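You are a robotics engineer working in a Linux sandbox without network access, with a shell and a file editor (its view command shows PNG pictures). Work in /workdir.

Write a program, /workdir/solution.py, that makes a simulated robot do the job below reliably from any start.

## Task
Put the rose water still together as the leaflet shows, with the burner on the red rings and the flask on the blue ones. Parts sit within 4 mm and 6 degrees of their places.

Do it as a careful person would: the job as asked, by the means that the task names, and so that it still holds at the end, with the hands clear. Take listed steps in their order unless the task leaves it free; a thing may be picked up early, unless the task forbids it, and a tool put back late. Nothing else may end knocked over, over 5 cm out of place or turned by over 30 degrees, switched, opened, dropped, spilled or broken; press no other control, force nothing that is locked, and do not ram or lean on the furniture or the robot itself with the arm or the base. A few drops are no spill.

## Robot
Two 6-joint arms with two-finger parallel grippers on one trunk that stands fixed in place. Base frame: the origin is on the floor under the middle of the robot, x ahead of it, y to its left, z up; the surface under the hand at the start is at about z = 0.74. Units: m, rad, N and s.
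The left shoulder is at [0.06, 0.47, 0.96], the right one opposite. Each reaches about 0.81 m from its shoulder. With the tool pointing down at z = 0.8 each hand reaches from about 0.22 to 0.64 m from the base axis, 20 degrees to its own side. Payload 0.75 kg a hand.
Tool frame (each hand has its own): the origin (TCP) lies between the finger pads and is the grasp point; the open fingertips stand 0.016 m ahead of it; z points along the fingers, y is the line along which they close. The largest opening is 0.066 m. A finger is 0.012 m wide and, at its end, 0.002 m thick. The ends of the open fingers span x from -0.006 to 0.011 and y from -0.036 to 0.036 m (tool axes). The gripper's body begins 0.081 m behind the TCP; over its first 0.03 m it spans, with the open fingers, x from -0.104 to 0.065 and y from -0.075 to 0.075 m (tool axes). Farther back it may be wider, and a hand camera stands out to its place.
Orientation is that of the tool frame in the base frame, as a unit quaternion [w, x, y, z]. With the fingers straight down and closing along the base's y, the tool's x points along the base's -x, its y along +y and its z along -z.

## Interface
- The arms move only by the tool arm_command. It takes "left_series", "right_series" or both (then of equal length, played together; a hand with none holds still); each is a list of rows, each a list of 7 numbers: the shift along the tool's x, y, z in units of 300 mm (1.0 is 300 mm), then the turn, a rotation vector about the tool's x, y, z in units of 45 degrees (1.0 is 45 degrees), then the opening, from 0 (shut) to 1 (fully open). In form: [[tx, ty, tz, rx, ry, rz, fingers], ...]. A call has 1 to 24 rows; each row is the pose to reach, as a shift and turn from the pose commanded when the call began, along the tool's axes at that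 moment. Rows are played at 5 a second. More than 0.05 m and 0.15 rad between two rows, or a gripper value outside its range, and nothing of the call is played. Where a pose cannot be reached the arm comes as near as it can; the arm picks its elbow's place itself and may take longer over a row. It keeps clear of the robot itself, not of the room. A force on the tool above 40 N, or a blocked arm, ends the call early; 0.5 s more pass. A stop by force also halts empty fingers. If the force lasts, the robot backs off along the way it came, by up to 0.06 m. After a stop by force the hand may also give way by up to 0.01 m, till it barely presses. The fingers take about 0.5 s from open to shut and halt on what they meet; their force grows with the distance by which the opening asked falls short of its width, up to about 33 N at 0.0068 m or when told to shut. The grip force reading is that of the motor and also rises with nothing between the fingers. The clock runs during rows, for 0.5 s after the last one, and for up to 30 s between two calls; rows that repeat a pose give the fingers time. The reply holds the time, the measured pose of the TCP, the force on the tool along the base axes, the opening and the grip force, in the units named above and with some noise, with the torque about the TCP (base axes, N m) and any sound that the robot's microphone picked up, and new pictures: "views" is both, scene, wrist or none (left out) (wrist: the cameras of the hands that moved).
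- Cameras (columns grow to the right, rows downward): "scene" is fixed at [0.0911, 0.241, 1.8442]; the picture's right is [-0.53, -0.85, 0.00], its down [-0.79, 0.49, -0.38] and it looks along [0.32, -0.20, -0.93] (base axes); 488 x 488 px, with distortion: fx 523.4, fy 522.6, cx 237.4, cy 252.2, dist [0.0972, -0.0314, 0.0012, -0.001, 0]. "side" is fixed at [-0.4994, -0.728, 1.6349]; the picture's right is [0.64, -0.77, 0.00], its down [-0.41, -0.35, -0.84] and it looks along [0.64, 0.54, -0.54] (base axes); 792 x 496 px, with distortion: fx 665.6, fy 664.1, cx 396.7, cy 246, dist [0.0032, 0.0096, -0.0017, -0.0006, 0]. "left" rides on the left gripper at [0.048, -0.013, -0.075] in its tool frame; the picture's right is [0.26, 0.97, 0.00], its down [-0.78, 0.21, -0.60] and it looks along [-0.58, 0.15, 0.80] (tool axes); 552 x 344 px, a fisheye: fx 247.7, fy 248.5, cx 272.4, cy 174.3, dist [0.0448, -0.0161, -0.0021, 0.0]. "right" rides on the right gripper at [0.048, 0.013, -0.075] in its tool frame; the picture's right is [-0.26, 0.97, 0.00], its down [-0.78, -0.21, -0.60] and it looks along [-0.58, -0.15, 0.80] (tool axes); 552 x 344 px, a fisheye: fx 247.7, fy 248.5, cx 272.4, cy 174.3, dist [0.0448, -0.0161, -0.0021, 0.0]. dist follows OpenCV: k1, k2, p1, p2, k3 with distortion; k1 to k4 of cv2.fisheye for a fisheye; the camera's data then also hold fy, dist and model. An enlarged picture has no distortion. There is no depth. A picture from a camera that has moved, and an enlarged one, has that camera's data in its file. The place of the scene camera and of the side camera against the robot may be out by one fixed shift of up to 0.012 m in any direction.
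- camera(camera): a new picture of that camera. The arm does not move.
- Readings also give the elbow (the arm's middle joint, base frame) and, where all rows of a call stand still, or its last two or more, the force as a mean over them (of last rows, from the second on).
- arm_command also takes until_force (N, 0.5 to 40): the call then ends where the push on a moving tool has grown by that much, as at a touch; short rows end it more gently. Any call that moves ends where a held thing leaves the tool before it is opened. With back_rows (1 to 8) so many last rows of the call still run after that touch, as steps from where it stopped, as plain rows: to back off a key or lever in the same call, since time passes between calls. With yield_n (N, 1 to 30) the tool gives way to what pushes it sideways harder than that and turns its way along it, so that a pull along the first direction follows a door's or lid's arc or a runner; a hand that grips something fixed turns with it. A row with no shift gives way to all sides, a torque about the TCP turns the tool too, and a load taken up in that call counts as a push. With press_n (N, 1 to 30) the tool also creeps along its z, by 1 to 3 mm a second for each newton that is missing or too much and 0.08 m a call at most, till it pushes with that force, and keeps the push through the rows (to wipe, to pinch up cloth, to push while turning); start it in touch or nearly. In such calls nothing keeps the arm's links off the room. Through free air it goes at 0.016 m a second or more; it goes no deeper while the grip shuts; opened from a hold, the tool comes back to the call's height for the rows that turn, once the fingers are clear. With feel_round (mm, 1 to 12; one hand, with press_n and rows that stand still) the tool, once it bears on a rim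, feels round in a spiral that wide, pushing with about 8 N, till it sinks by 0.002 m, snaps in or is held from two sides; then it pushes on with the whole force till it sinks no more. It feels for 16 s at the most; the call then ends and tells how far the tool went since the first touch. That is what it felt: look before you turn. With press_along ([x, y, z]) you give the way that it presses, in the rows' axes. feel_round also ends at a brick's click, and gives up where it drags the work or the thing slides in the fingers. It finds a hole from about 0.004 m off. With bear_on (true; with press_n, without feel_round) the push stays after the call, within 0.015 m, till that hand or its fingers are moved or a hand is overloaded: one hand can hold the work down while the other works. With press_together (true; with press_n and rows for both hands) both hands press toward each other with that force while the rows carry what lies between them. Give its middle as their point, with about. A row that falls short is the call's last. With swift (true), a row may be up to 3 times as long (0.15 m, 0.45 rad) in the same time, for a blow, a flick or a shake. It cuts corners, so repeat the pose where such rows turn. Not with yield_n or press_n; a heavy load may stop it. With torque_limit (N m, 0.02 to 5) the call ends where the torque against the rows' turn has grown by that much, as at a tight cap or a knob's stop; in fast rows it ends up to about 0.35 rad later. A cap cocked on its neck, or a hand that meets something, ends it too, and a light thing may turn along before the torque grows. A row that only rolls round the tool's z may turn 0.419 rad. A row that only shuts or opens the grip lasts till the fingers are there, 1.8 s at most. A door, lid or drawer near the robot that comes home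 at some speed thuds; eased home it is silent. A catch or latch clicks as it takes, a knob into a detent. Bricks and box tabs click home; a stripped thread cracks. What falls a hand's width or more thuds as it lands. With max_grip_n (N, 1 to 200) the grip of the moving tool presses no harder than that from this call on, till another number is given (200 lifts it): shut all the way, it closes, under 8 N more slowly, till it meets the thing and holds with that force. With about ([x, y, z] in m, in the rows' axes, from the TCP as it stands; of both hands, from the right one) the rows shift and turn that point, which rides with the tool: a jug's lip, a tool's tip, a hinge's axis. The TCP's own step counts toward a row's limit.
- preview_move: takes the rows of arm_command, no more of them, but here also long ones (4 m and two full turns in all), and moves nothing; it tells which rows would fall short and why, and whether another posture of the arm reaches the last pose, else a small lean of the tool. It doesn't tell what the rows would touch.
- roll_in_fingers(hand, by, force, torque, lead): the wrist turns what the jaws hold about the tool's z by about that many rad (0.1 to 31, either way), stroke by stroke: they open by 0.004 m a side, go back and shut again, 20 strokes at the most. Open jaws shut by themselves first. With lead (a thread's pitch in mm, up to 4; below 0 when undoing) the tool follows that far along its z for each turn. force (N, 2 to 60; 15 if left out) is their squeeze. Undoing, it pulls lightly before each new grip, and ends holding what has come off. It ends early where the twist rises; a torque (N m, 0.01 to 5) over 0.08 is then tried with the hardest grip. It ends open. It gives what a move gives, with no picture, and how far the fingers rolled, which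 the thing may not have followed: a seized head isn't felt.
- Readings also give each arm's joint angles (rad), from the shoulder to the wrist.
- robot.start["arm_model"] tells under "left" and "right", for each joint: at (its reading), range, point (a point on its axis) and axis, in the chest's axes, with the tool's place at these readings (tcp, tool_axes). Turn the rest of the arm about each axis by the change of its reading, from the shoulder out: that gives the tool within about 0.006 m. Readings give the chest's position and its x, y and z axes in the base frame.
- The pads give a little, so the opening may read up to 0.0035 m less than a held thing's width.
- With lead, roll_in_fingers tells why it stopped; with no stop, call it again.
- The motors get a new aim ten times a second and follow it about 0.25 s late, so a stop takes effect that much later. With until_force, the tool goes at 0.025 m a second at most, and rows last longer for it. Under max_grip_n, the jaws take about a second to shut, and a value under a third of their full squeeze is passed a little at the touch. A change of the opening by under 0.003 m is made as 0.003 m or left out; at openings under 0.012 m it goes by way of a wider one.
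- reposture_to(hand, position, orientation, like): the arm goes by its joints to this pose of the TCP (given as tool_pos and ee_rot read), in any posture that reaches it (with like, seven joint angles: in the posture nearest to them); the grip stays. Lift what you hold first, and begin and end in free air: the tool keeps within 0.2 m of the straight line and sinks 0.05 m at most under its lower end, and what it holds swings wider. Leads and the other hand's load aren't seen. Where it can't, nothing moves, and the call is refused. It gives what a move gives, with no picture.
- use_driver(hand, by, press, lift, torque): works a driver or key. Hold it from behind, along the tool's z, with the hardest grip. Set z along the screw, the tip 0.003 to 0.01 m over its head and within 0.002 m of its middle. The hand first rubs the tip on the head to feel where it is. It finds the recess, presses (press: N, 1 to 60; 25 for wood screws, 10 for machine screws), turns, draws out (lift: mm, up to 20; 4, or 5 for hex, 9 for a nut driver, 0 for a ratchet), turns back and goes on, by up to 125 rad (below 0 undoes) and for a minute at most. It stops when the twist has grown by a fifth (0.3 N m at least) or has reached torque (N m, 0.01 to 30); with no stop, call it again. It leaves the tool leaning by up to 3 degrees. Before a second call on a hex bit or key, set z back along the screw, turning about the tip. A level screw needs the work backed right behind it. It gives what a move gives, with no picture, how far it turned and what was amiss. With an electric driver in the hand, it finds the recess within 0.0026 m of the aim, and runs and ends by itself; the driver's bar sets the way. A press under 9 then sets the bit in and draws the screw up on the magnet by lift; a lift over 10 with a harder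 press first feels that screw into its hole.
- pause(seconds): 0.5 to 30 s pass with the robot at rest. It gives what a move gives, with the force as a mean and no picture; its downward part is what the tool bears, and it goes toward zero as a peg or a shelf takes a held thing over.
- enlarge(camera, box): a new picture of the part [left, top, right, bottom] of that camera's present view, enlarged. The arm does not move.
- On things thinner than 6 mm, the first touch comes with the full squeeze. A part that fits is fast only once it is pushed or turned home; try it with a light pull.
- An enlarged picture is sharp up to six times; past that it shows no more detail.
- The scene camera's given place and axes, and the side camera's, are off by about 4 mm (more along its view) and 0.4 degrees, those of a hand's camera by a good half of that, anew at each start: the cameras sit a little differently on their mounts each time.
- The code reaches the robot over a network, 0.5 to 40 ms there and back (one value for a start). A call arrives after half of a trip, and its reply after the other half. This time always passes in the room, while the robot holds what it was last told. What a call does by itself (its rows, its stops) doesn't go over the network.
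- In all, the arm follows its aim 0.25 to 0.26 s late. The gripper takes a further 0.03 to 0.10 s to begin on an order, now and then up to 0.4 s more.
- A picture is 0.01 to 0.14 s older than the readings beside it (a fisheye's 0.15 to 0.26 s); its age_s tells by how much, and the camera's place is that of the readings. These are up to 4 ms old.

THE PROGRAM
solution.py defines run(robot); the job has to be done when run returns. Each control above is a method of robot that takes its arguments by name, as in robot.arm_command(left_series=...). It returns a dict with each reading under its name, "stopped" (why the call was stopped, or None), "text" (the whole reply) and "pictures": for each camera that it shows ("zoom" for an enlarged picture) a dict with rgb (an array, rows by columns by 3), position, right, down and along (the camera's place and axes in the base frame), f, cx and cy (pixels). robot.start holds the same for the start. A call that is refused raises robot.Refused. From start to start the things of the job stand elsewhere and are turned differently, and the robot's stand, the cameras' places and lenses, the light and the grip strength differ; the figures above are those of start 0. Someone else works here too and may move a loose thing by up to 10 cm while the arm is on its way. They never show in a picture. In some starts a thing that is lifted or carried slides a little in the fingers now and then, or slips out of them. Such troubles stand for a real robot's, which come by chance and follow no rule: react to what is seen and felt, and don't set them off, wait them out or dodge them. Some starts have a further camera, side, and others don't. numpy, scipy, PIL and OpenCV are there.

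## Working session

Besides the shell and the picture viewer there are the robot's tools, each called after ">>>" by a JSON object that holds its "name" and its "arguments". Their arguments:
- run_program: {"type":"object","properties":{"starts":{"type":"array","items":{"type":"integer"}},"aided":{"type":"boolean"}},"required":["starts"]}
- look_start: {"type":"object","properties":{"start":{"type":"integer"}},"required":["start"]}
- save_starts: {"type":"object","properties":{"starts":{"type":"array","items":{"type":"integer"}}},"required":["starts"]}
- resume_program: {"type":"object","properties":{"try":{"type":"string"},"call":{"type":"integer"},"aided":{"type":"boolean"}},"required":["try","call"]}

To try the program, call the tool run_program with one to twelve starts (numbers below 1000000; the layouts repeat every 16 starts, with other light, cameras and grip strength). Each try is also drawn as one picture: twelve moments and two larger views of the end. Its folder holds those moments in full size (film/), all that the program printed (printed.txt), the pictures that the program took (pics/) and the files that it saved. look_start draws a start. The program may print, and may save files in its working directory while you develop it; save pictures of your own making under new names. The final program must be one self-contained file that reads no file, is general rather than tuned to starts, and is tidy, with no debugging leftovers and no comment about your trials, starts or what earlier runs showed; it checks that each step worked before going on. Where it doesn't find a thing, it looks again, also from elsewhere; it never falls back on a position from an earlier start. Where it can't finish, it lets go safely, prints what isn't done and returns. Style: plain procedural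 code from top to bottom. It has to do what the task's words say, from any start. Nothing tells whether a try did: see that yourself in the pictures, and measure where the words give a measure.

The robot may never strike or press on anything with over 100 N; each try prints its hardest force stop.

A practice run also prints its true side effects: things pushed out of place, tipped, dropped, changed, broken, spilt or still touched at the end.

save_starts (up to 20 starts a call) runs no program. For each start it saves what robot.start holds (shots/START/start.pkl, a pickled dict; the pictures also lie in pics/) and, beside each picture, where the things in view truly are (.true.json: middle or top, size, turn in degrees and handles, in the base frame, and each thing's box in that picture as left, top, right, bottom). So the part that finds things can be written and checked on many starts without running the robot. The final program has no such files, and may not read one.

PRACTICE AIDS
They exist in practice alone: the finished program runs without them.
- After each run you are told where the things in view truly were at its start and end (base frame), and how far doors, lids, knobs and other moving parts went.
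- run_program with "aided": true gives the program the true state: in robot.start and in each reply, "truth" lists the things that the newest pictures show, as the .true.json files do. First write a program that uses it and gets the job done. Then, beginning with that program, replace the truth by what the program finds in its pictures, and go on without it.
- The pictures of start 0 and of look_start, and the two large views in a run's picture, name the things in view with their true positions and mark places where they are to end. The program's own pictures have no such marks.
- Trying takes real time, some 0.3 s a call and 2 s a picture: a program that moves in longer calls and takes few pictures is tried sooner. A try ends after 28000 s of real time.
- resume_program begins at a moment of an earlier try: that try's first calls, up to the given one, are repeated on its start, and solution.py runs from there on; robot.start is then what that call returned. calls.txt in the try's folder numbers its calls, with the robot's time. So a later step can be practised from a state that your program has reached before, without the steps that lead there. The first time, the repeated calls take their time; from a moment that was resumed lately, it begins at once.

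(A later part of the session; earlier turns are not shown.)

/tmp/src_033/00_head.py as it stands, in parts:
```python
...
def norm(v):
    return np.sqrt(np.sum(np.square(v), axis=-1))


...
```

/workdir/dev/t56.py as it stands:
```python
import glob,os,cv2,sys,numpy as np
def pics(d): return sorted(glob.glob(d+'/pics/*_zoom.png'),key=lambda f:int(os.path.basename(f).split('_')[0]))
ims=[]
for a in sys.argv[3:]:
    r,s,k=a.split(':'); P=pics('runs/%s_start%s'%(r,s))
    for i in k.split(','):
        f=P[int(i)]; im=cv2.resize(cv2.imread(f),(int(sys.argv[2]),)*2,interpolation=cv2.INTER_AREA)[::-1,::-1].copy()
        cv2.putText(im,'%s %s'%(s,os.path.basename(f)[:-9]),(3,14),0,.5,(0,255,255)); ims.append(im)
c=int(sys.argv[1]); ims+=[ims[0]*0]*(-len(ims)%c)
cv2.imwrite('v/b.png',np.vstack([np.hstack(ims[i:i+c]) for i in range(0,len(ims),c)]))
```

>>> {"name": "run_program", "arguments": {"starts": [4010,4011,4012,4013,4014,4015,4016,4018,4022,4024]}}

```text
start 4010: the program ran to its end; ended at 862 s after 608 calls; force stops 0; side effects: none; picture: runs/035_start4010/film.png
truly, at the start (base frame, m): still base middle [0.536, 0.052, 0.751], turned 28.0 degrees; spirit burner middle [0.424, 0.261, 0.767], turned -92.0 degrees; wick holder middle [0.494, 0.44, 0.765], turned 88.0 degrees; stove ring middle [0.398, 0.42, 0.783], turned 33.0 degrees; copper boiler middle [0.634, 0.398, 0.782], turned 155.0 degrees; brass column middle [0.508, 0.345, 0.776], turned -92.0 degrees; petal basket middle [0.519, 0.254, 0.777], turned -92.0 degrees; onion dome middle [0.624, 0.249, 0.779], turned -53.0 degrees; blue flask middle [0.415, -0.146, 0.775], turned 155.0 degrees; small funnel middle [0.438, -0.237, 0.769], turned -90.0 degrees; tripod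 middle [0.662, -0.371, 0.795], turned 100.0 degrees; cooling bucket middle [0.543, -0.17, 0.785], turned -90.0 degrees; cooling coil middle [0.512, -0.325, 0.801], turned 6.0 degrees; swan neck pipe middle [0.65, -0.219, 0.797], turned -90.0 degrees; thermometer middle [0.387, -0.334, 0.754], turned -121.0 degrees; cooler board middle [0.538, -0.262, 0.771], turned -90.0 degrees
truly, at the end (base frame, m): still base middle [0.453, 0.056, 0.751], turned 30.0 degrees; spirit burner middle [0.397, 0.024, 0.773], turned -121.0 degrees; wick holder middle [0.397, 0.024, 0.793], turned 43.0 degrees; stove ring middle [0.397, 0.024, 0.789], turned -131.0 degrees; copper boiler middle [0.398, 0.024, 0.847], turned 114.0 degrees; brass column middle [0.397, 0.024, 0.896], turned -130.0 degrees; petal basket middle [0.398, 0.024, 0.909], turned -116.0 degrees; onion dome middle [0.397, 0.024, 0.943], turned -74.0 degrees; blue flask middle [0.514, 0.091, 0.781], turned 130.0 degrees; small funnel middle [0.514, 0.091, 0.811], turned -113.0 degrees; tripod middle [0.514, 0.09, 0.801], turned 148.0 degrees; cooling bucket middle [0.514, 0.089, 0.875], turned -20.0 degrees; cooling coil middle [0.514, 0.09, 0.884], turned 126.0 degrees; swan neck pipe middle [0.455, 0.057, 0.967], turned 29.0 degrees; thermometer middle [0.397, 0.024, 1.01], turned -44.0 degrees
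Looking again, as the base is not seen where it should be.
The still is put together.

start 4011: the program ran to its end; ended at 688 s after 528 calls; force stops 0; side effects: none; picture: runs/035_start4011/film.png
truly, at the start (base frame, m): still base middle [0.454, 0.044, 0.751], turned -93.0 degrees; spirit burner middle [0.333, 0.269, 0.767], turned -89.0 degrees; wick holder middle [0.53, 0.332, 0.765], turned -64.0 degrees; stove ring middle [0.342, 0.459, 0.783], turned -58.0 degrees; copper boiler middle [0.601, 0.439, 0.778], turned 10.0 degrees; brass column middle [0.411, 0.357, 0.776], turned -89.0 degrees; petal basket middle [0.428, 0.268, 0.777], turned -89.0 degrees; onion dome middle [0.509, 0.271, 0.779], turned 1.0 degrees; blue flask middle [0.326, -0.16, 0.775], turned 85.0 degrees; small funnel middle [0.335, -0.066, 0.757], turned -6.0 degrees; tripod middle [0.46, -0.378, 0.795], turned 164.0 degrees; cooling bucket middle [0.411, -0.17, 0.785], turned -88.0 degrees; cooling coil middle [0.403, -0.27, 0.803], turned -88.0 degrees; swan neck pipe middle [0.519, -0.216, 0.797], turned -88.0 degrees; thermometer middle [0.552, -0.373, 0.764], turned -80.0 degrees; boiler board middle [0.436, 0.363, 0.752], turned -89.0 degrees
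truly, at the end (base frame, m): still base middle [0.454, 0.044, 0.751], turned -93.0 degrees; spirit burner middle [0.458, 0.108, 0.773], turned 29.0 degrees; stove ring middle [0.457, 0.108, 0.789], turned 29.0 degrees; copper boiler middle [0.457, 0.108, 0.847], turned -24.0 degrees; brass column middle [0.457, 0.109, 0.896], turned 134.0 degrees; onion dome middle [0.456, 0.108, 0.943], turned -16.0 degrees; blue flask middle [0.449, -0.025, 0.781], turned 159.0 degrees; small funnel middle [0.449, -0.025, 0.811], turned 30.0 degrees; tripod middle [0.449, -0.027, 0.801], turned 147.0 degrees; cooling bucket middle [0.448, -0.027, 0.875], turned -104.0 degrees; cooling coil middle [0.449, -0.027, 0.884], turned -154.0 degrees; swan neck pipe middle [0.453, 0.041, 0.967], turned -94.0 degrees; thermometer middle [0.457, 0.108, 1.01], turned 24.0 degrees; cooler board middle [0.408, -0.262, 0.771], turned -88.0 degrees
The still is put together.

start 4012: the program ran to its end; ended at 796 s after 595 calls; force stops 0; side effects: none; picture: runs/035_start4012/film.png
truly, at the start (base frame, m): still base middle [0.513, 0.042, 0.751], turned -98.0 degrees; spirit burner middle [0.352, 0.259, 0.767], turned 66.0 degrees; wick holder middle [0.331, 0.319, 0.755], turned -165.0 degrees; stove ring middle [0.435, 0.455, 0.783], turned 49.0 degrees; copper boiler middle [0.621, 0.493, 0.779], turned -86.0 degrees; brass column middle [0.463, 0.333, 0.776], turned -90.0 degrees; petal basket middle [0.452, 0.233, 0.777], turned 67.0 degrees; onion dome middle [0.545, 0.308, 0.779], turned -49.0 degrees; blue flask middle [0.383, -0.103, 0.769], turned -4.0 degrees; small funnel middle [0.364, -0.197, 0.767], turned -35.0 degrees; tripod middle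 [0.553, -0.354, 0.795], turned -90.0 degrees; cooling bucket middle [0.517, -0.171, 0.785], turned -157.0 degrees; cooling coil middle [0.44, -0.311, 0.801], turned -78.0 degrees; swan neck pipe middle [0.6, -0.219, 0.797], turned -90.0 degrees; thermometer middle [0.648, -0.329, 0.754], turned -23.0 degrees; boiler board middle [0.488, 0.338, 0.752], turned -90.0 degrees
truly, at the end (base frame, m): still base middle [0.475, 0.014, 0.751], turned -94.0 degrees; spirit burner middle [0.479, 0.078, 0.773], turned 161.0 degrees; stove ring middle [0.478, 0.077, 0.789], turned -10.0 degrees; copper boiler middle [0.478, 0.077, 0.847], turned -164.0 degrees; brass column middle [0.478, 0.078, 0.896], turned -43.0 degrees; petal basket middle [0.479, 0.077, 0.909], turned 52.0 degrees; onion dome middle [0.479, 0.078, 0.943], turned -75.0 degrees; blue flask middle [0.47, -0.056, 0.781], turned -37.0 degrees; small funnel middle [0.47, -0.056, 0.811], turned -115.0 degrees; tripod middle [0.47, -0.056, 0.801], turned -94.0 degrees; cooling bucket middle [0.47, -0.057, 0.875], turned -148.0 degrees; cooling coil middle [0.47, -0.057, 0.884], turned -133.0 degrees; swan neck pipe middle [0.475, 0.011, 0.967], turned -94.0 degrees; thermometer middle [0.48, 0.078, 1.01], turned -13.0 degrees
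The still is put together.

start 4013: the program ran to its end; ended at 1612 s after 913 calls; force stops 0; side effects: none; picture: runs/035_start4013/film.png
truly, at the start (base frame, m): still base middle [0.522, 0.039, 0.751], turned 74.0 degrees; spirit burner middle [0.382, 0.25, 0.765], turned -117.0 degrees; wick holder middle [0.66, 0.3, 0.765], turned 1.0 degrees; stove ring middle [0.38, 0.376, 0.781], turned -78.0 degrees; copper boiler middle [0.577, 0.439, 0.782], turned 78.0 degrees; brass column middle [0.513, 0.333, 0.776], turned -90.0 degrees; petal basket middle [0.472, 0.255, 0.777], turned 139.0 degrees; onion dome middle [0.6, 0.263, 0.779], turned 96.0 degrees; blue flask middle [0.39, -0.159, 0.775], turned -124.0 degrees; small funnel middle [0.4, -0.225, 0.767], turned -70.0 degrees; tripod middle [0.449, -0.4, 0.795], turned 123.0 degrees; cooling bucket middle [0.56, -0.189, 0.785], turned -25.0 degrees; cooling coil middle [0.572, -0.311, 0.801], turned -41.0 degrees; swan neck pipe middle [0.643, -0.238, 0.797], turned -92.0 degrees; thermometer middle [0.407, -0.301, 0.764], turned -109.0 degrees; boiler board middle [0.538, 0.338, 0.752], turned -90.0 degrees
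truly, at the end (base frame, m): still base middle [0.428, 0.031, 0.751], turned 96.0 degrees; spirit burner middle [0.433, -0.032, 0.773], turned 7.0 degrees; wick holder middle [0.434, -0.032, 0.793], turned -45.0 degrees; stove ring middle [0.434, -0.032, 0.789], turned 15.0 degrees; copper boiler middle [0.434, -0.031, 0.847], turned 24.0 degrees; brass column middle [0.434, -0.031, 0.896], turned 173.0 degrees; onion dome middle [0.434, -0.032, 0.943], turned 32.0 degrees; blue flask middle [0.421, 0.101, 0.781], turned -60.0 degrees; small funnel middle [0.421, 0.102, 0.811], turned -3.0 degrees; tripod middle [0.421, 0.1, 0.801], turned 96.0 degrees; cooling bucket middle [0.422, 0.099, 0.875], turned 31.0 degrees; cooling coil middle [0.423, 0.1, 0.884], turned 50.0 degrees; swan neck pipe middle [0.428, 0.034, 0.968], turned 95.0 degrees; thermometer middle [0.434, -0.033, 1.01], turned 10.0 degrees
Looking again, as stopped in row 5 (left hand): the held thing left the tool; the commanded pose is now the measured one.
The still is put together.

start 4014: the program ran to its end; ended at 908 s after 625 calls; force stops 0; side effects: none; picture: runs/035_start4014/film.png
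truly, at the start (base frame, m): still base middle [0.455, 0.098, 0.751], turned 176.0 degrees; spirit burner middle [0.325, 0.262, 0.767], turned 30.0 degrees; wick holder middle [0.464, 0.298, 0.765], turned -21.0 degrees; stove ring middle [0.294, 0.421, 0.783], turned 45.0 degrees; copper boiler middle [0.604, 0.44, 0.778], turned 120.0 degrees; brass column middle [0.406, 0.46, 0.776], turned -130.0 degrees; petal basket middle [0.468, 0.364, 0.777], turned 97.0 degrees; onion dome middle [0.464, 0.232, 0.779], turned -123.0 degrees; blue flask middle [0.436, -0.169, 0.775], turned -122.0 degrees; small funnel middle [0.33, -0.214, 0.767], turned -24.0 degrees; tripod middle [0.53, -0.368, 0.795], turned -160.0 degrees; cooling bucket middle [0.335, -0.051, 0.775], turned -168.0 degrees; cooling coil middle [0.454, -0.257, 0.801], turned 167.0 degrees; swan neck pipe middle [0.543, -0.22, 0.797], turned -87.0 degrees; thermometer middle [0.282, -0.334, 0.754], turned -62.0 degrees; boiler board middle [0.438, 0.338, 0.752], turned -90.0 degrees
truly, at the end (base frame, m): still base middle [0.449, 0.071, 0.751], turned 170.0 degrees; spirit burner middle [0.512, 0.061, 0.773], turned 133.0 degrees; wick holder middle [0.512, 0.06, 0.793], turned -117.0 degrees; stove ring middle [0.511, 0.06, 0.789], turned 146.0 degrees; copper boiler middle [0.511, 0.06, 0.847], turned 76.0 degrees; brass column middle [0.512, 0.06, 0.896], turned 92.0 degrees; petal basket middle [0.512, 0.059, 0.909], turned -12.0 degrees; onion dome middle [0.512, 0.06, 0.943], turned -75.0 degrees; blue flask middle [0.38, 0.084, 0.781], turned -36.0 degrees; small funnel middle [0.381, 0.084, 0.811], turned 107.0 degrees; tripod middle [0.38, 0.083, 0.801], turned -70.0 degrees; cooling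 bucket middle [0.38, 0.083, 0.875], turned -155.0 degrees; cooling coil middle [0.381, 0.083, 0.884], turned -88.0 degrees; swan neck pipe middle [0.446, 0.072, 0.967], turned 170.0 degrees; thermometer middle [0.512, 0.06, 1.01], turned 83.0 degrees
Looking again, as the bucket is not seen where it should be.
The still is put together.

start 4015: the program ran to its end; ended at 781 s after 577 calls; force stops 0; side effects: none; picture: runs/035_start4015/film.png
truly, at the start (base frame, m): still base middle [0.535, 0.032, 0.751], turned -88.0 degrees; spirit burner middle [0.515, 0.337, 0.767], turned -90.0 degrees; wick holder middle [0.564, 0.334, 0.765], turned 79.0 degrees; stove ring middle [0.341, 0.472, 0.779], turned -10.0 degrees; copper boiler middle [0.649, 0.429, 0.779], turned -163.0 degrees; brass column middle [0.458, 0.471, 0.776], turned 159.0 degrees; petal basket middle [0.367, 0.358, 0.777], turned 35.0 degrees; onion dome middle [0.516, 0.234, 0.779], turned 68.0 degrees; blue flask middle [0.36, -0.132, 0.775], turned 60.0 degrees; small funnel middle [0.339, -0.058, 0.757], turned 167.0 degrees; tripod middle [0.568, -0.373, 0.795], turned -8.0 degrees; cooling bucket middle [0.526, -0.171, 0.785], turned 170.0 degrees; cooling coil middle [0.413, -0.309, 0.801], turned -97.0 degrees; swan neck pipe middle [0.594, -0.241, 0.797], turned -94.0 degrees; thermometer middle [0.43, -0.374, 0.764], turned 70.0 degrees; cooler board middle [0.479, -0.276, 0.771], turned -94.0 degrees
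truly, at the end (base frame, m): still base middle [0.456, 0.022, 0.751], turned -91.0 degrees; spirit burner middle [0.457, 0.086, 0.773], turned -123.0 degrees; wick holder middle [0.458, 0.086, 0.793], turned 37.0 degrees; stove ring middle [0.456, 0.087, 0.789], turned 171.0 degrees; copper boiler middle [0.456, 0.087, 0.847], turned 154.0 degrees; brass column middle [0.456, 0.087, 0.896], turned 115.0 degrees; petal basket middle [0.457, 0.087, 0.909], turned 124.0 degrees; onion dome middle [0.456, 0.086, 0.943], turned 52.0 degrees; blue flask middle [0.455, -0.048, 0.781], turned 62.0 degrees; small funnel middle [0.454, -0.047, 0.811], turned 153.0 degrees; tripod middle [0.454, -0.048, 0.801], turned 29.0 degrees; cooling bucket middle [0.454, -0.048, 0.875], turned -176.0 degrees; cooling coil middle [0.454, -0.047, 0.884], turned -164.0 degrees; swan neck pipe middle [0.455, 0.019, 0.967], turned -91.0 degrees; thermometer middle [0.457, 0.086, 1.01], turned -153.0 degrees
Looking again, as the base is not seen where it should be.
The still is put together.

start 4016: the program ran to its end; ended at 776 s after 563 calls; force stops 0; side effects: none; picture: runs/035_start4016/film.png
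truly, at the start (base frame, m): still base middle [0.508, 0.036, 0.751], turned -95.0 degrees; spirit burner middle [0.321, 0.233, 0.767], turned -4.0 degrees; wick holder middle [0.47, 0.335, 0.765], turned -95.0 degrees; stove ring middle [0.313, 0.414, 0.783], turned -113.0 degrees; copper boiler middle [0.513, 0.41, 0.782], turned -90.0 degrees; brass column middle [0.413, 0.333, 0.776], turned -90.0 degrees; petal basket middle [0.428, 0.243, 0.777], turned -90.0 degrees; onion dome middle [0.571, 0.293, 0.779], turned -173.0 degrees; blue flask middle [0.443, -0.179, 0.775], turned 60.0 degrees; small funnel middle [0.362, -0.099, 0.757], turned -170.0 degrees; tripod middle [0.575, -0.382, 0.792], turned 119.0 degrees; cooling bucket middle [0.307, -0.023, 0.775], turned -171.0 degrees; cooling coil middle [0.402, -0.351, 0.801], turned -171.0 degrees; swan neck pipe middle [0.55, -0.219, 0.797], turned -90.0 degrees; thermometer middle [0.289, -0.384, 0.763], turned 165.0 degrees; boiler board middle [0.438, 0.338, 0.752], turned -90.0 degrees
truly, at the end (base frame, m): still base middle [0.477, 0.024, 0.751], turned -87.0 degrees; spirit burner middle [0.473, 0.088, 0.773], turned 99.0 degrees; stove ring middle [0.473, 0.088, 0.789], turned -32.0 degrees; copper boiler middle [0.473, 0.089, 0.847], turned -114.0 degrees; brass column middle [0.472, 0.089, 0.896], turned -6.0 degrees; petal basket middle [0.472, 0.088, 0.909], turned 173.0 degrees; onion dome middle [0.472, 0.089, 0.943], turned 155.0 degrees; blue flask middle [0.48, -0.045, 0.781], turned 63.0 degrees; small funnel middle [0.48, -0.045, 0.811], turned 148.0 degrees; tripod middle [0.481, -0.045, 0.801], turned 153.0 degrees; cooling bucket middle [0.481, -0.045, 0.875], turned 168.0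 degrees; cooling coil middle [0.481, -0.044, 0.884], turned 121.0 degrees; swan neck pipe middle [0.477, 0.022, 0.967], turned -86.0 degrees; thermometer middle [0.473, 0.089, 1.01], turned -47.0 degrees
The still is put together.

start 4018: the program ran to its end; ended at 794 s after 542 calls; force stops 0; side effects: none; picture: runs/035_start4018/film.png
truly, at the start (base frame, m): still base middle [0.451, -0.023, 0.751], turned -173.0 degrees; spirit burner middle [0.338, 0.235, 0.767], turned 25.0 degrees; wick holder middle [0.404, 0.487, 0.755], turned -137.0 degrees; stove ring middle [0.316, 0.463, 0.781], turned 74.0 degrees; copper boiler middle [0.545, 0.484, 0.781], turned 152.0 degrees; brass column middle [0.413, 0.333, 0.776], turned -90.0 degrees; petal basket middle [0.44, 0.255, 0.777], turned -179.0 degrees; onion dome middle [0.526, 0.307, 0.779], turned -166.0 degrees; blue flask middle [0.308, -0.162, 0.775], turned 18.0 degrees; small funnel middle [0.359, -0.242, 0.767], turned 47.0 degrees; tripod middle [0.5, -0.382, 0.795], turned 97.0 degrees; cooling bucket middle [0.443, -0.17, 0.785], turned -90.0 degrees; cooling coil middle [0.516, -0.248, 0.781], turned -78.0 degrees; swan neck pipe middle [0.55, -0.219, 0.797], turned -90.0 degrees; thermometer middle [0.308, -0.356, 0.764], turned 130.0 degrees; cooler board middle [0.438, -0.262, 0.771], turned -90.0 degrees
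truly, at the end (base frame, m): still base middle [0.451, -0.023, 0.751], turned -173.0 degrees; spirit burner middle [0.515, -0.016, 0.773], turned -66.0 degrees; wick holder middle [0.515, -0.016, 0.793], turned 77.0 degrees; stove ring middle [0.514, -0.015, 0.789], turned -107.0 degrees; copper boiler middle [0.514, -0.015, 0.847], turned 31.0 degrees; brass column middle [0.513, -0.014, 0.896], turned 148.0 degrees; petal basket middle [0.514, -0.014, 0.909], turned 88.0 degrees; onion dome middle [0.513, -0.014, 0.943], turned 110.0 degrees; blue flask middle [0.381, -0.03, 0.781], turned 14.0 degrees; small funnel middle [0.382, -0.03, 0.811], turned -44.0 degrees; tripod middle [0.381, -0.03, 0.801], turned -174.0 degrees; cooling bucket middle [0.38, -0.03, 0.875], turned -68.0 degrees; cooling coil middle [0.381, -0.031, 0.884], turned -137.0 degrees; swan neck pipe middle [0.447, -0.022, 0.967], turned -173.0 degrees; thermometer middle [0.514, -0.014, 1.01], turned -105.0 degrees
The still is put together.

start 4022: the program ran to its end; ended at 684 s after 516 calls; force stops 0; side effects: none; picture: runs/035_start4022/film.png
truly, at the start (base frame, m): still base middle [0.398, 0.043, 0.751], turned 173.0 degrees; spirit burner middle [0.326, 0.252, 0.767], turned -90.0 degrees; wick holder middle [0.338, 0.353, 0.765], turned 92.0 degrees; stove ring middle [0.384, 0.465, 0.783], turned 93.0 degrees; copper boiler middle [0.588, 0.39, 0.78], turned 31.0 degrees; brass column middle [0.399, 0.359, 0.776], turned 13.0 degrees; petal basket middle [0.443, 0.28, 0.777], turned 164.0 degrees; onion dome middle [0.525, 0.262, 0.779], turned -77.0 degrees; blue flask middle [0.357, -0.161, 0.775], turned -127.0 degrees; small funnel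 middle [0.337, -0.084, 0.757], turned -41.0 degrees; tripod middle [0.498, -0.378, 0.795], turned 127.0 degrees; cooling bucket middle [0.443, -0.17, 0.785], turned -90.0 degrees; cooling coil middle [0.37, -0.343, 0.801], turned 108.0 degrees; swan neck pipe middle [0.55, -0.219, 0.797], turned -90.0 degrees; thermometer middle [0.284, -0.311, 0.754], turned 175.0 degrees; cooler board middle [0.438, -0.262, 0.771], turned -90.0 degrees
truly, at the end (base frame, m): still base middle [0.398, 0.043, 0.751], turned 173.0 degrees; spirit burner middle [0.461, 0.035, 0.773], turned 158.0 degrees; wick holder middle [0.461, 0.035, 0.793], turned 10.0 degrees; stove ring middle [0.46, 0.035, 0.789], turned -60.0 degrees; copper boiler middle [0.46, 0.036, 0.847], turned -19.0 degrees; brass column middle [0.46, 0.036, 0.896], turned -112.0 degrees; petal basket middle [0.46, 0.037, 0.909], turned 69.0 degrees; onion dome middle [0.461, 0.036, 0.943], turned -137.0 degrees; blue flask middle [0.328, 0.051, 0.781], turned -32.0 degrees; small funnel middle [0.328, 0.051, 0.811], turned -59.0 degrees; tripod middle [0.328, 0.051, 0.801], turned 173.0 degrees; cooling bucket middle [0.329, 0.051, 0.875], turned -59.0 degrees; cooling coil middle [0.329, 0.051, 0.884], turned 47.0 degrees; swan neck pipe middle [0.395, 0.044, 0.968], turned 174.0 degrees; thermometer middle [0.461, 0.037, 1.01], turned 90.0 degrees
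The still is put together.

start 4024: the program ran to its end; ended at 768 s after 538 calls; force stops 0; side effects: none; picture: runs/035_start4024/film.png
truly, at the start (base frame, m): still base middle [0.478, 0.051, 0.751], turned -90.0 degrees; spirit burner middle [0.312, 0.237, 0.767], turned 18.0 degrees; wick holder middle [0.437, 0.445, 0.765], turned -115.0 degrees; stove ring middle [0.36, 0.493, 0.78], turned 106.0 degrees; copper boiler middle [0.579, 0.424, 0.782], turned 64.0 degrees; brass column middle [0.385, 0.349, 0.776], turned 100.0 degrees; petal basket middle [0.422, 0.245, 0.777], turned -91.0 degrees; onion dome middle [0.502, 0.295, 0.779], turned -56.0 degrees; blue flask middle [0.384, -0.133, 0.775], turned -22.0 degrees; small funnel middle [0.314, -0.104, 0.757], turned -177.0 degrees; tripod middle [0.328, -0.252, 0.795], turned 57.0 degrees; cooling bucket middle [0.48, -0.17, 0.785], turned -81.0 degrees; cooling coil middle [0.483, -0.351, 0.801], turned 61.0 degrees; swan neck pipe middle [0.55, -0.219, 0.797], turned -90.0 degrees; thermometer middle [0.298, -0.353, 0.764], turned 58.0 degrees; cooler board middle [0.438, -0.262, 0.771], turned -90.0 degrees
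truly, at the end (base frame, m): still base middle [0.478, 0.051, 0.751], turned -90.0 degrees; spirit burner middle [0.478, 0.115, 0.773], turned -85.0 degrees; wick holder middle [0.478, 0.115, 0.793], turned -142.0 degrees; stove ring middle [0.478, 0.116, 0.789], turned -53.0 degrees; copper boiler middle [0.479, 0.116, 0.847], turned 27.0 degrees; brass column middle [0.478, 0.117, 0.896], turned 75.0 degrees; petal basket middle [0.478, 0.118, 0.909], turned -106.0 degrees; onion dome middle [0.478, 0.116, 0.943], turned -76.0 degrees; blue flask middle [0.477, -0.019, 0.781], turned 30.0 degrees; tripod middle [0.478, -0.019, 0.801], turned 150.0 degrees; cooling bucket middle [0.477, -0.019, 0.875], turned -65.0 degrees; cooling coil middle [0.478, -0.019, 0.884], turned 161.0 degrees; swan neck pipe middle [0.478, 0.049, 0.967], turned -90.0 degrees; thermometer middle [0.478, 0.115, 1.01], turned -156.0 degrees
The still is put together.
```

```bash
cd /workdir; cat > dev/fin3.py <<'E'
import numpy as np
R={4010:(30,29,"453 56;397 24;397 24;397 24;398 24;397 24;398 24;397 24;514 91;514 91;514 90;514 89;514 90;455 57;397 24"),
4011:(-93,-94,"454 44;458 108;-;457 108;457 108;457 109;-;456 108;449 -25;449 -25;449 -27;448 -27;449 -27;453 41;457 108"),
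4012:(-94,-94,"475 14;479 78;-;478 77;478 77;478 78;479 77;479 78;470 -56;470 -56;470 -56;470 -57;470 -57;475 11;480 78"),
4013:(96,95,"428 31;433 -32;434 -32;434 -32;434 -31;434 -31;-;434 -32;421 101;421 102;421 100;422 99;423 100;428 34;434 -33"),
4014:(170,170,"449 71;512 61;512 60;511 60;511 60;512 60;512 59;512 60;380 84;381 84;380 83;380 83;381 83;446 72;512 60"),
4015:(-91,-91,"456 22;457 86;458 86;456 87;456 87;456 87;457 87;456 86;455 -48;454 -47;454 -48;454 -48;454 -47;455 19;457 86"),
4016:(-87,-86,"477 24;473 88;-;473 88;473 89;472 89;472 88;472 89;480 -45;480 -45;481 -45;481 -45;481 -44;477 22;473 89"),
4018:(-173,-173,"451 -23;515 -16;515 -16;514 -15;514 -15;513 -14;514 -14;513 -14;381 -30;382 -30;381 -30;380 -30;381 -31;447 -22;514 -14"),
4022:(173,174,"398 43;461 35;461 35;460 35;460 36;460 36;460 37;461 36;328 51;328 51;328 51;329 51;329 51;395 44;461 37"),
4024:(-90,-90,"478 51;478 115;478 115;478 116;479 116;478 117;478 118;478 116;477 -19;-;478 -19;477 -19;478 -19;478 49;478 115")}
X=[-64]*7+[70]*5+[3,-64]
for s,(a,pa,t) in R.items():
    p=t.split(';'); b=np.array(p[0].split(),float); d=np.array([np.cos(np.radians(a)),np.sin(np.radians(a))])
    print(s,' '.join('  - ' if q=='-' else '%4.1f'%np.linalg.norm(np.array(q.split(),float)-b-x*d) for q,x in zip(p[1:],X)),pa-a)
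E
python dev/fin3.py; for s in 4011 4012 4013 4016 4024; do ls runs/035_start$s/pics/*_zoom.png | wc -l; done
python dev/t56.py 10 160 035:4011:$(seq -s, 50 3 137) 035:4012:$(seq -s, 70 3 127) 035:4016:$(seq -s, 66 3 123)
```

```text
4010  0.6  0.6  0.6  0.4  0.6  0.4  0.6  0.4  0.4  1.1  2.0  1.1  0.8  0.6 -1
4011  0.7   -   0.4  0.4  1.1   -   1.4  1.6  1.6  1.7  2.6  1.7  0.8  0.4 -1
4012  0.5   -   1.7  1.7  1.5  1.0  0.5  0.2  0.2  0.2  1.2  1.2  0.2  0.6 0
4013  1.8  0.9  0.9  1.8  1.8   -   0.9  0.5  1.4  0.7  2.1  2.4  0.3  0.8 -1
4014  1.1  0.1  1.0  1.0  0.1  0.9  0.1  0.8  1.3  0.2  0.2  0.9  0.5  0.1 0
4015  0.1  0.9  1.5  1.5  1.5  1.0  1.1  0.2  1.3  0.8  0.8  1.3  0.9  0.1 0
4016  0.7   -   0.7  1.3  2.0  1.7  2.0  1.1  1.1  1.0  1.0  1.9  1.0  1.3 1
4018  0.9  0.9  0.6  0.6  1.9  1.3  1.9  1.6  1.6  1.6  2.2  0.7  1.7  1.3 0
4022  0.6  0.6  1.5  1.7  1.7  2.4  1.0  0.7  0.7  0.7  0.7  0.7  0.6  1.9 1
4024  0.0  0.0  1.0  1.4  2.0  3.0  1.0  1.0   -   0.0  1.0  0.0  1.0  0.0 0
237
260
350
248
241
```

View /workdir/v/b.png

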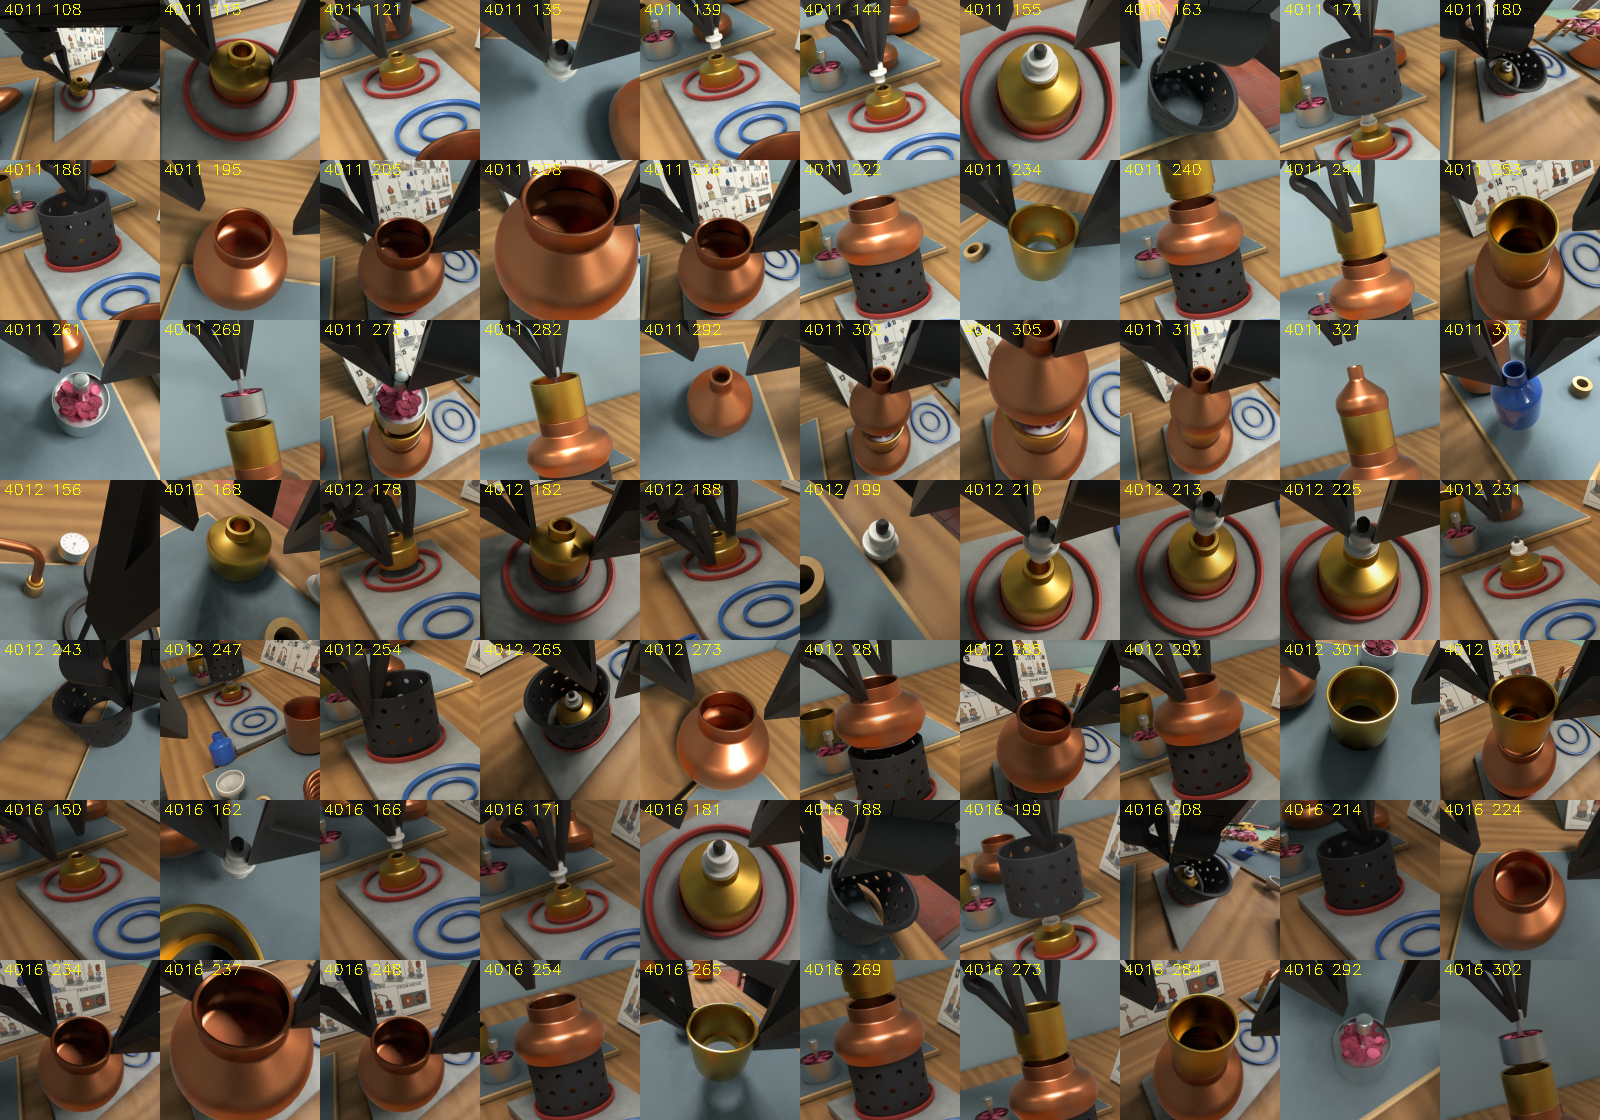

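```bash
cd /workdir; python dev/t56.py 10 160 035:4013:$(seq -s, 100 3 270) 035:4024:-7,-6,-5
```

```text
(no output)
```

View /workdir/v/b.png

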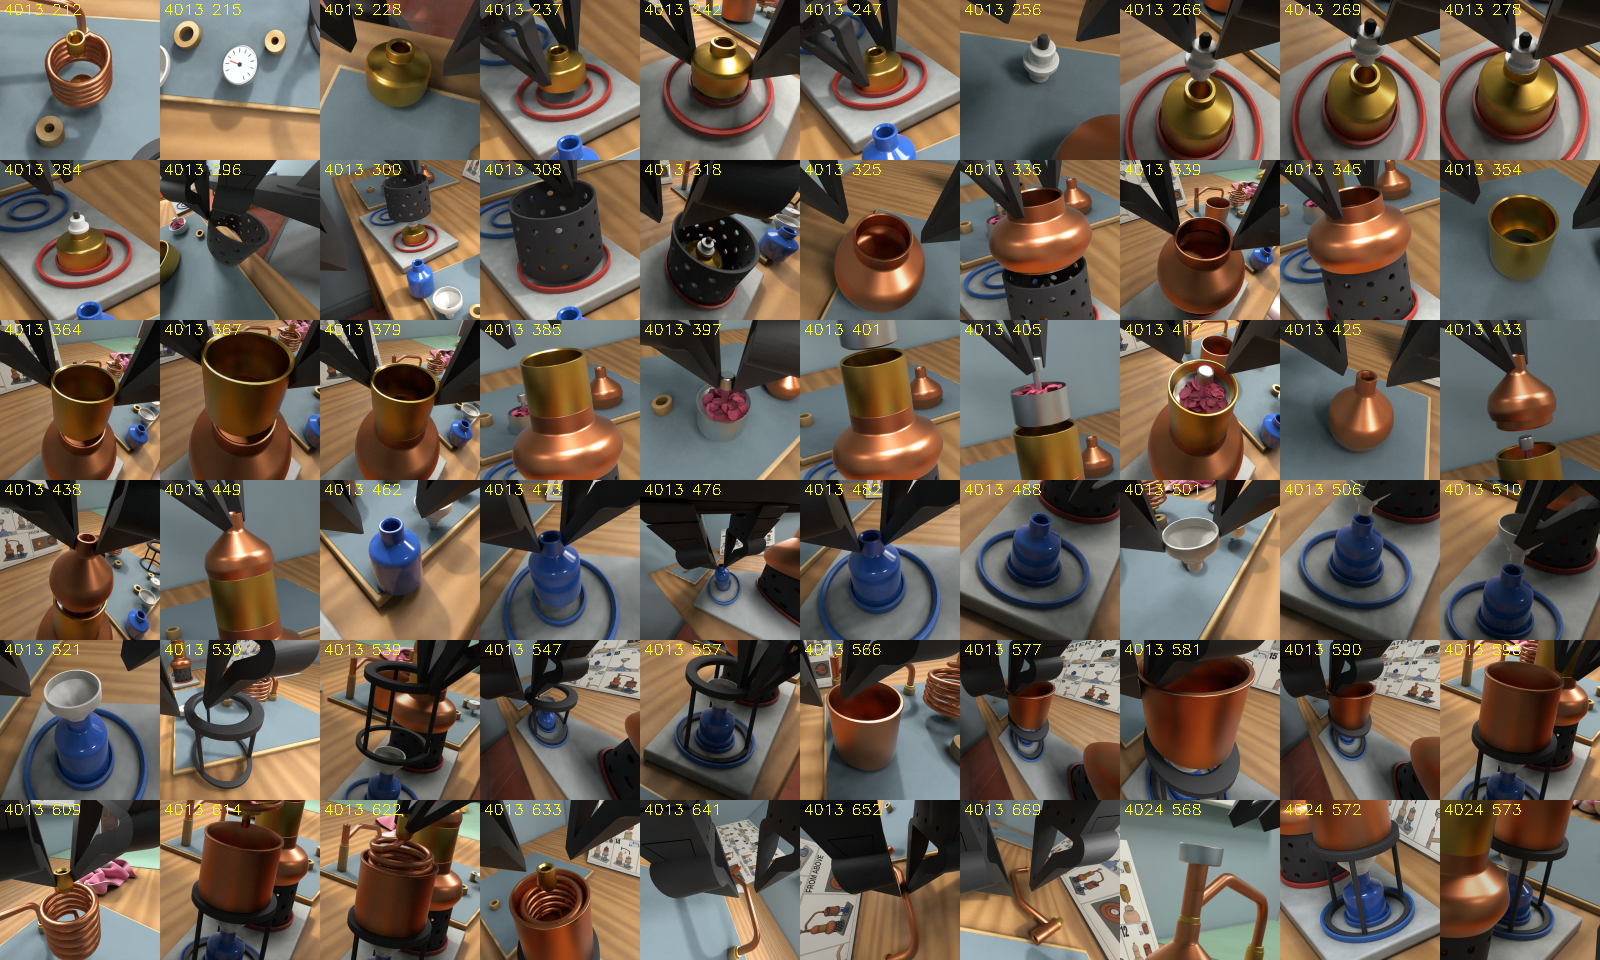

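View /workdir/runs/035_start4013/film.png

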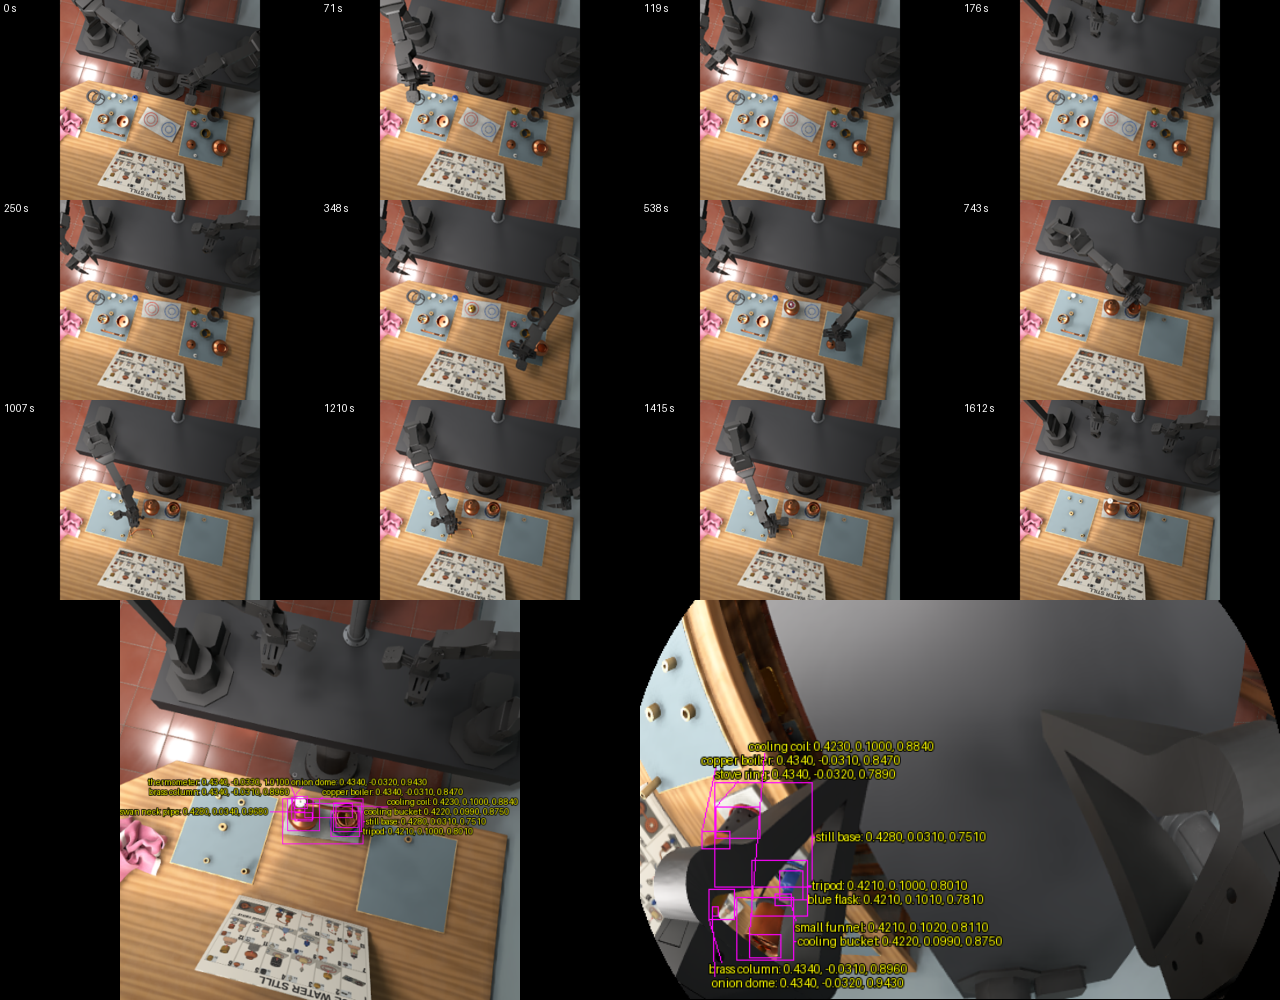

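```bash
cd /workdir; for d in runs/03[345]_*; do cmp solution.py $d/solution.py; done; cat runs/03[345]_*/printed.txt | sed 's/stopped in row [0-9]* ([a-z]* hand): //' | cut -c1-80 | sort | uniq -c; grep -nE "truth|open\(|pickle|imwrite" solution.py
```

```text
      2 Looking again, as the base is not seen where it should be.
      1 Looking again, as the bucket is not seen where it should be.
      1 Looking again, as the burner is not seen where it should be.
      1 Looking again, as the coil is not seen in the fingers.
      1 Looking again, as the flask cannot be seated as it is held.
      1 Looking again, as the force on the tool passed its limit at 40 N (the readings a
      6 Looking again, as the held thing left the tool; the commanded pose is now the me
      1 Looking again, as the right hand cannot reach.
      1 Looking again, as the wick is not seen in the fingers.
      2 Looking again, as there is no way to take the pipe.
      1 Looking again, as there is no way to take the thermometer.
     30 The still is put together.
```

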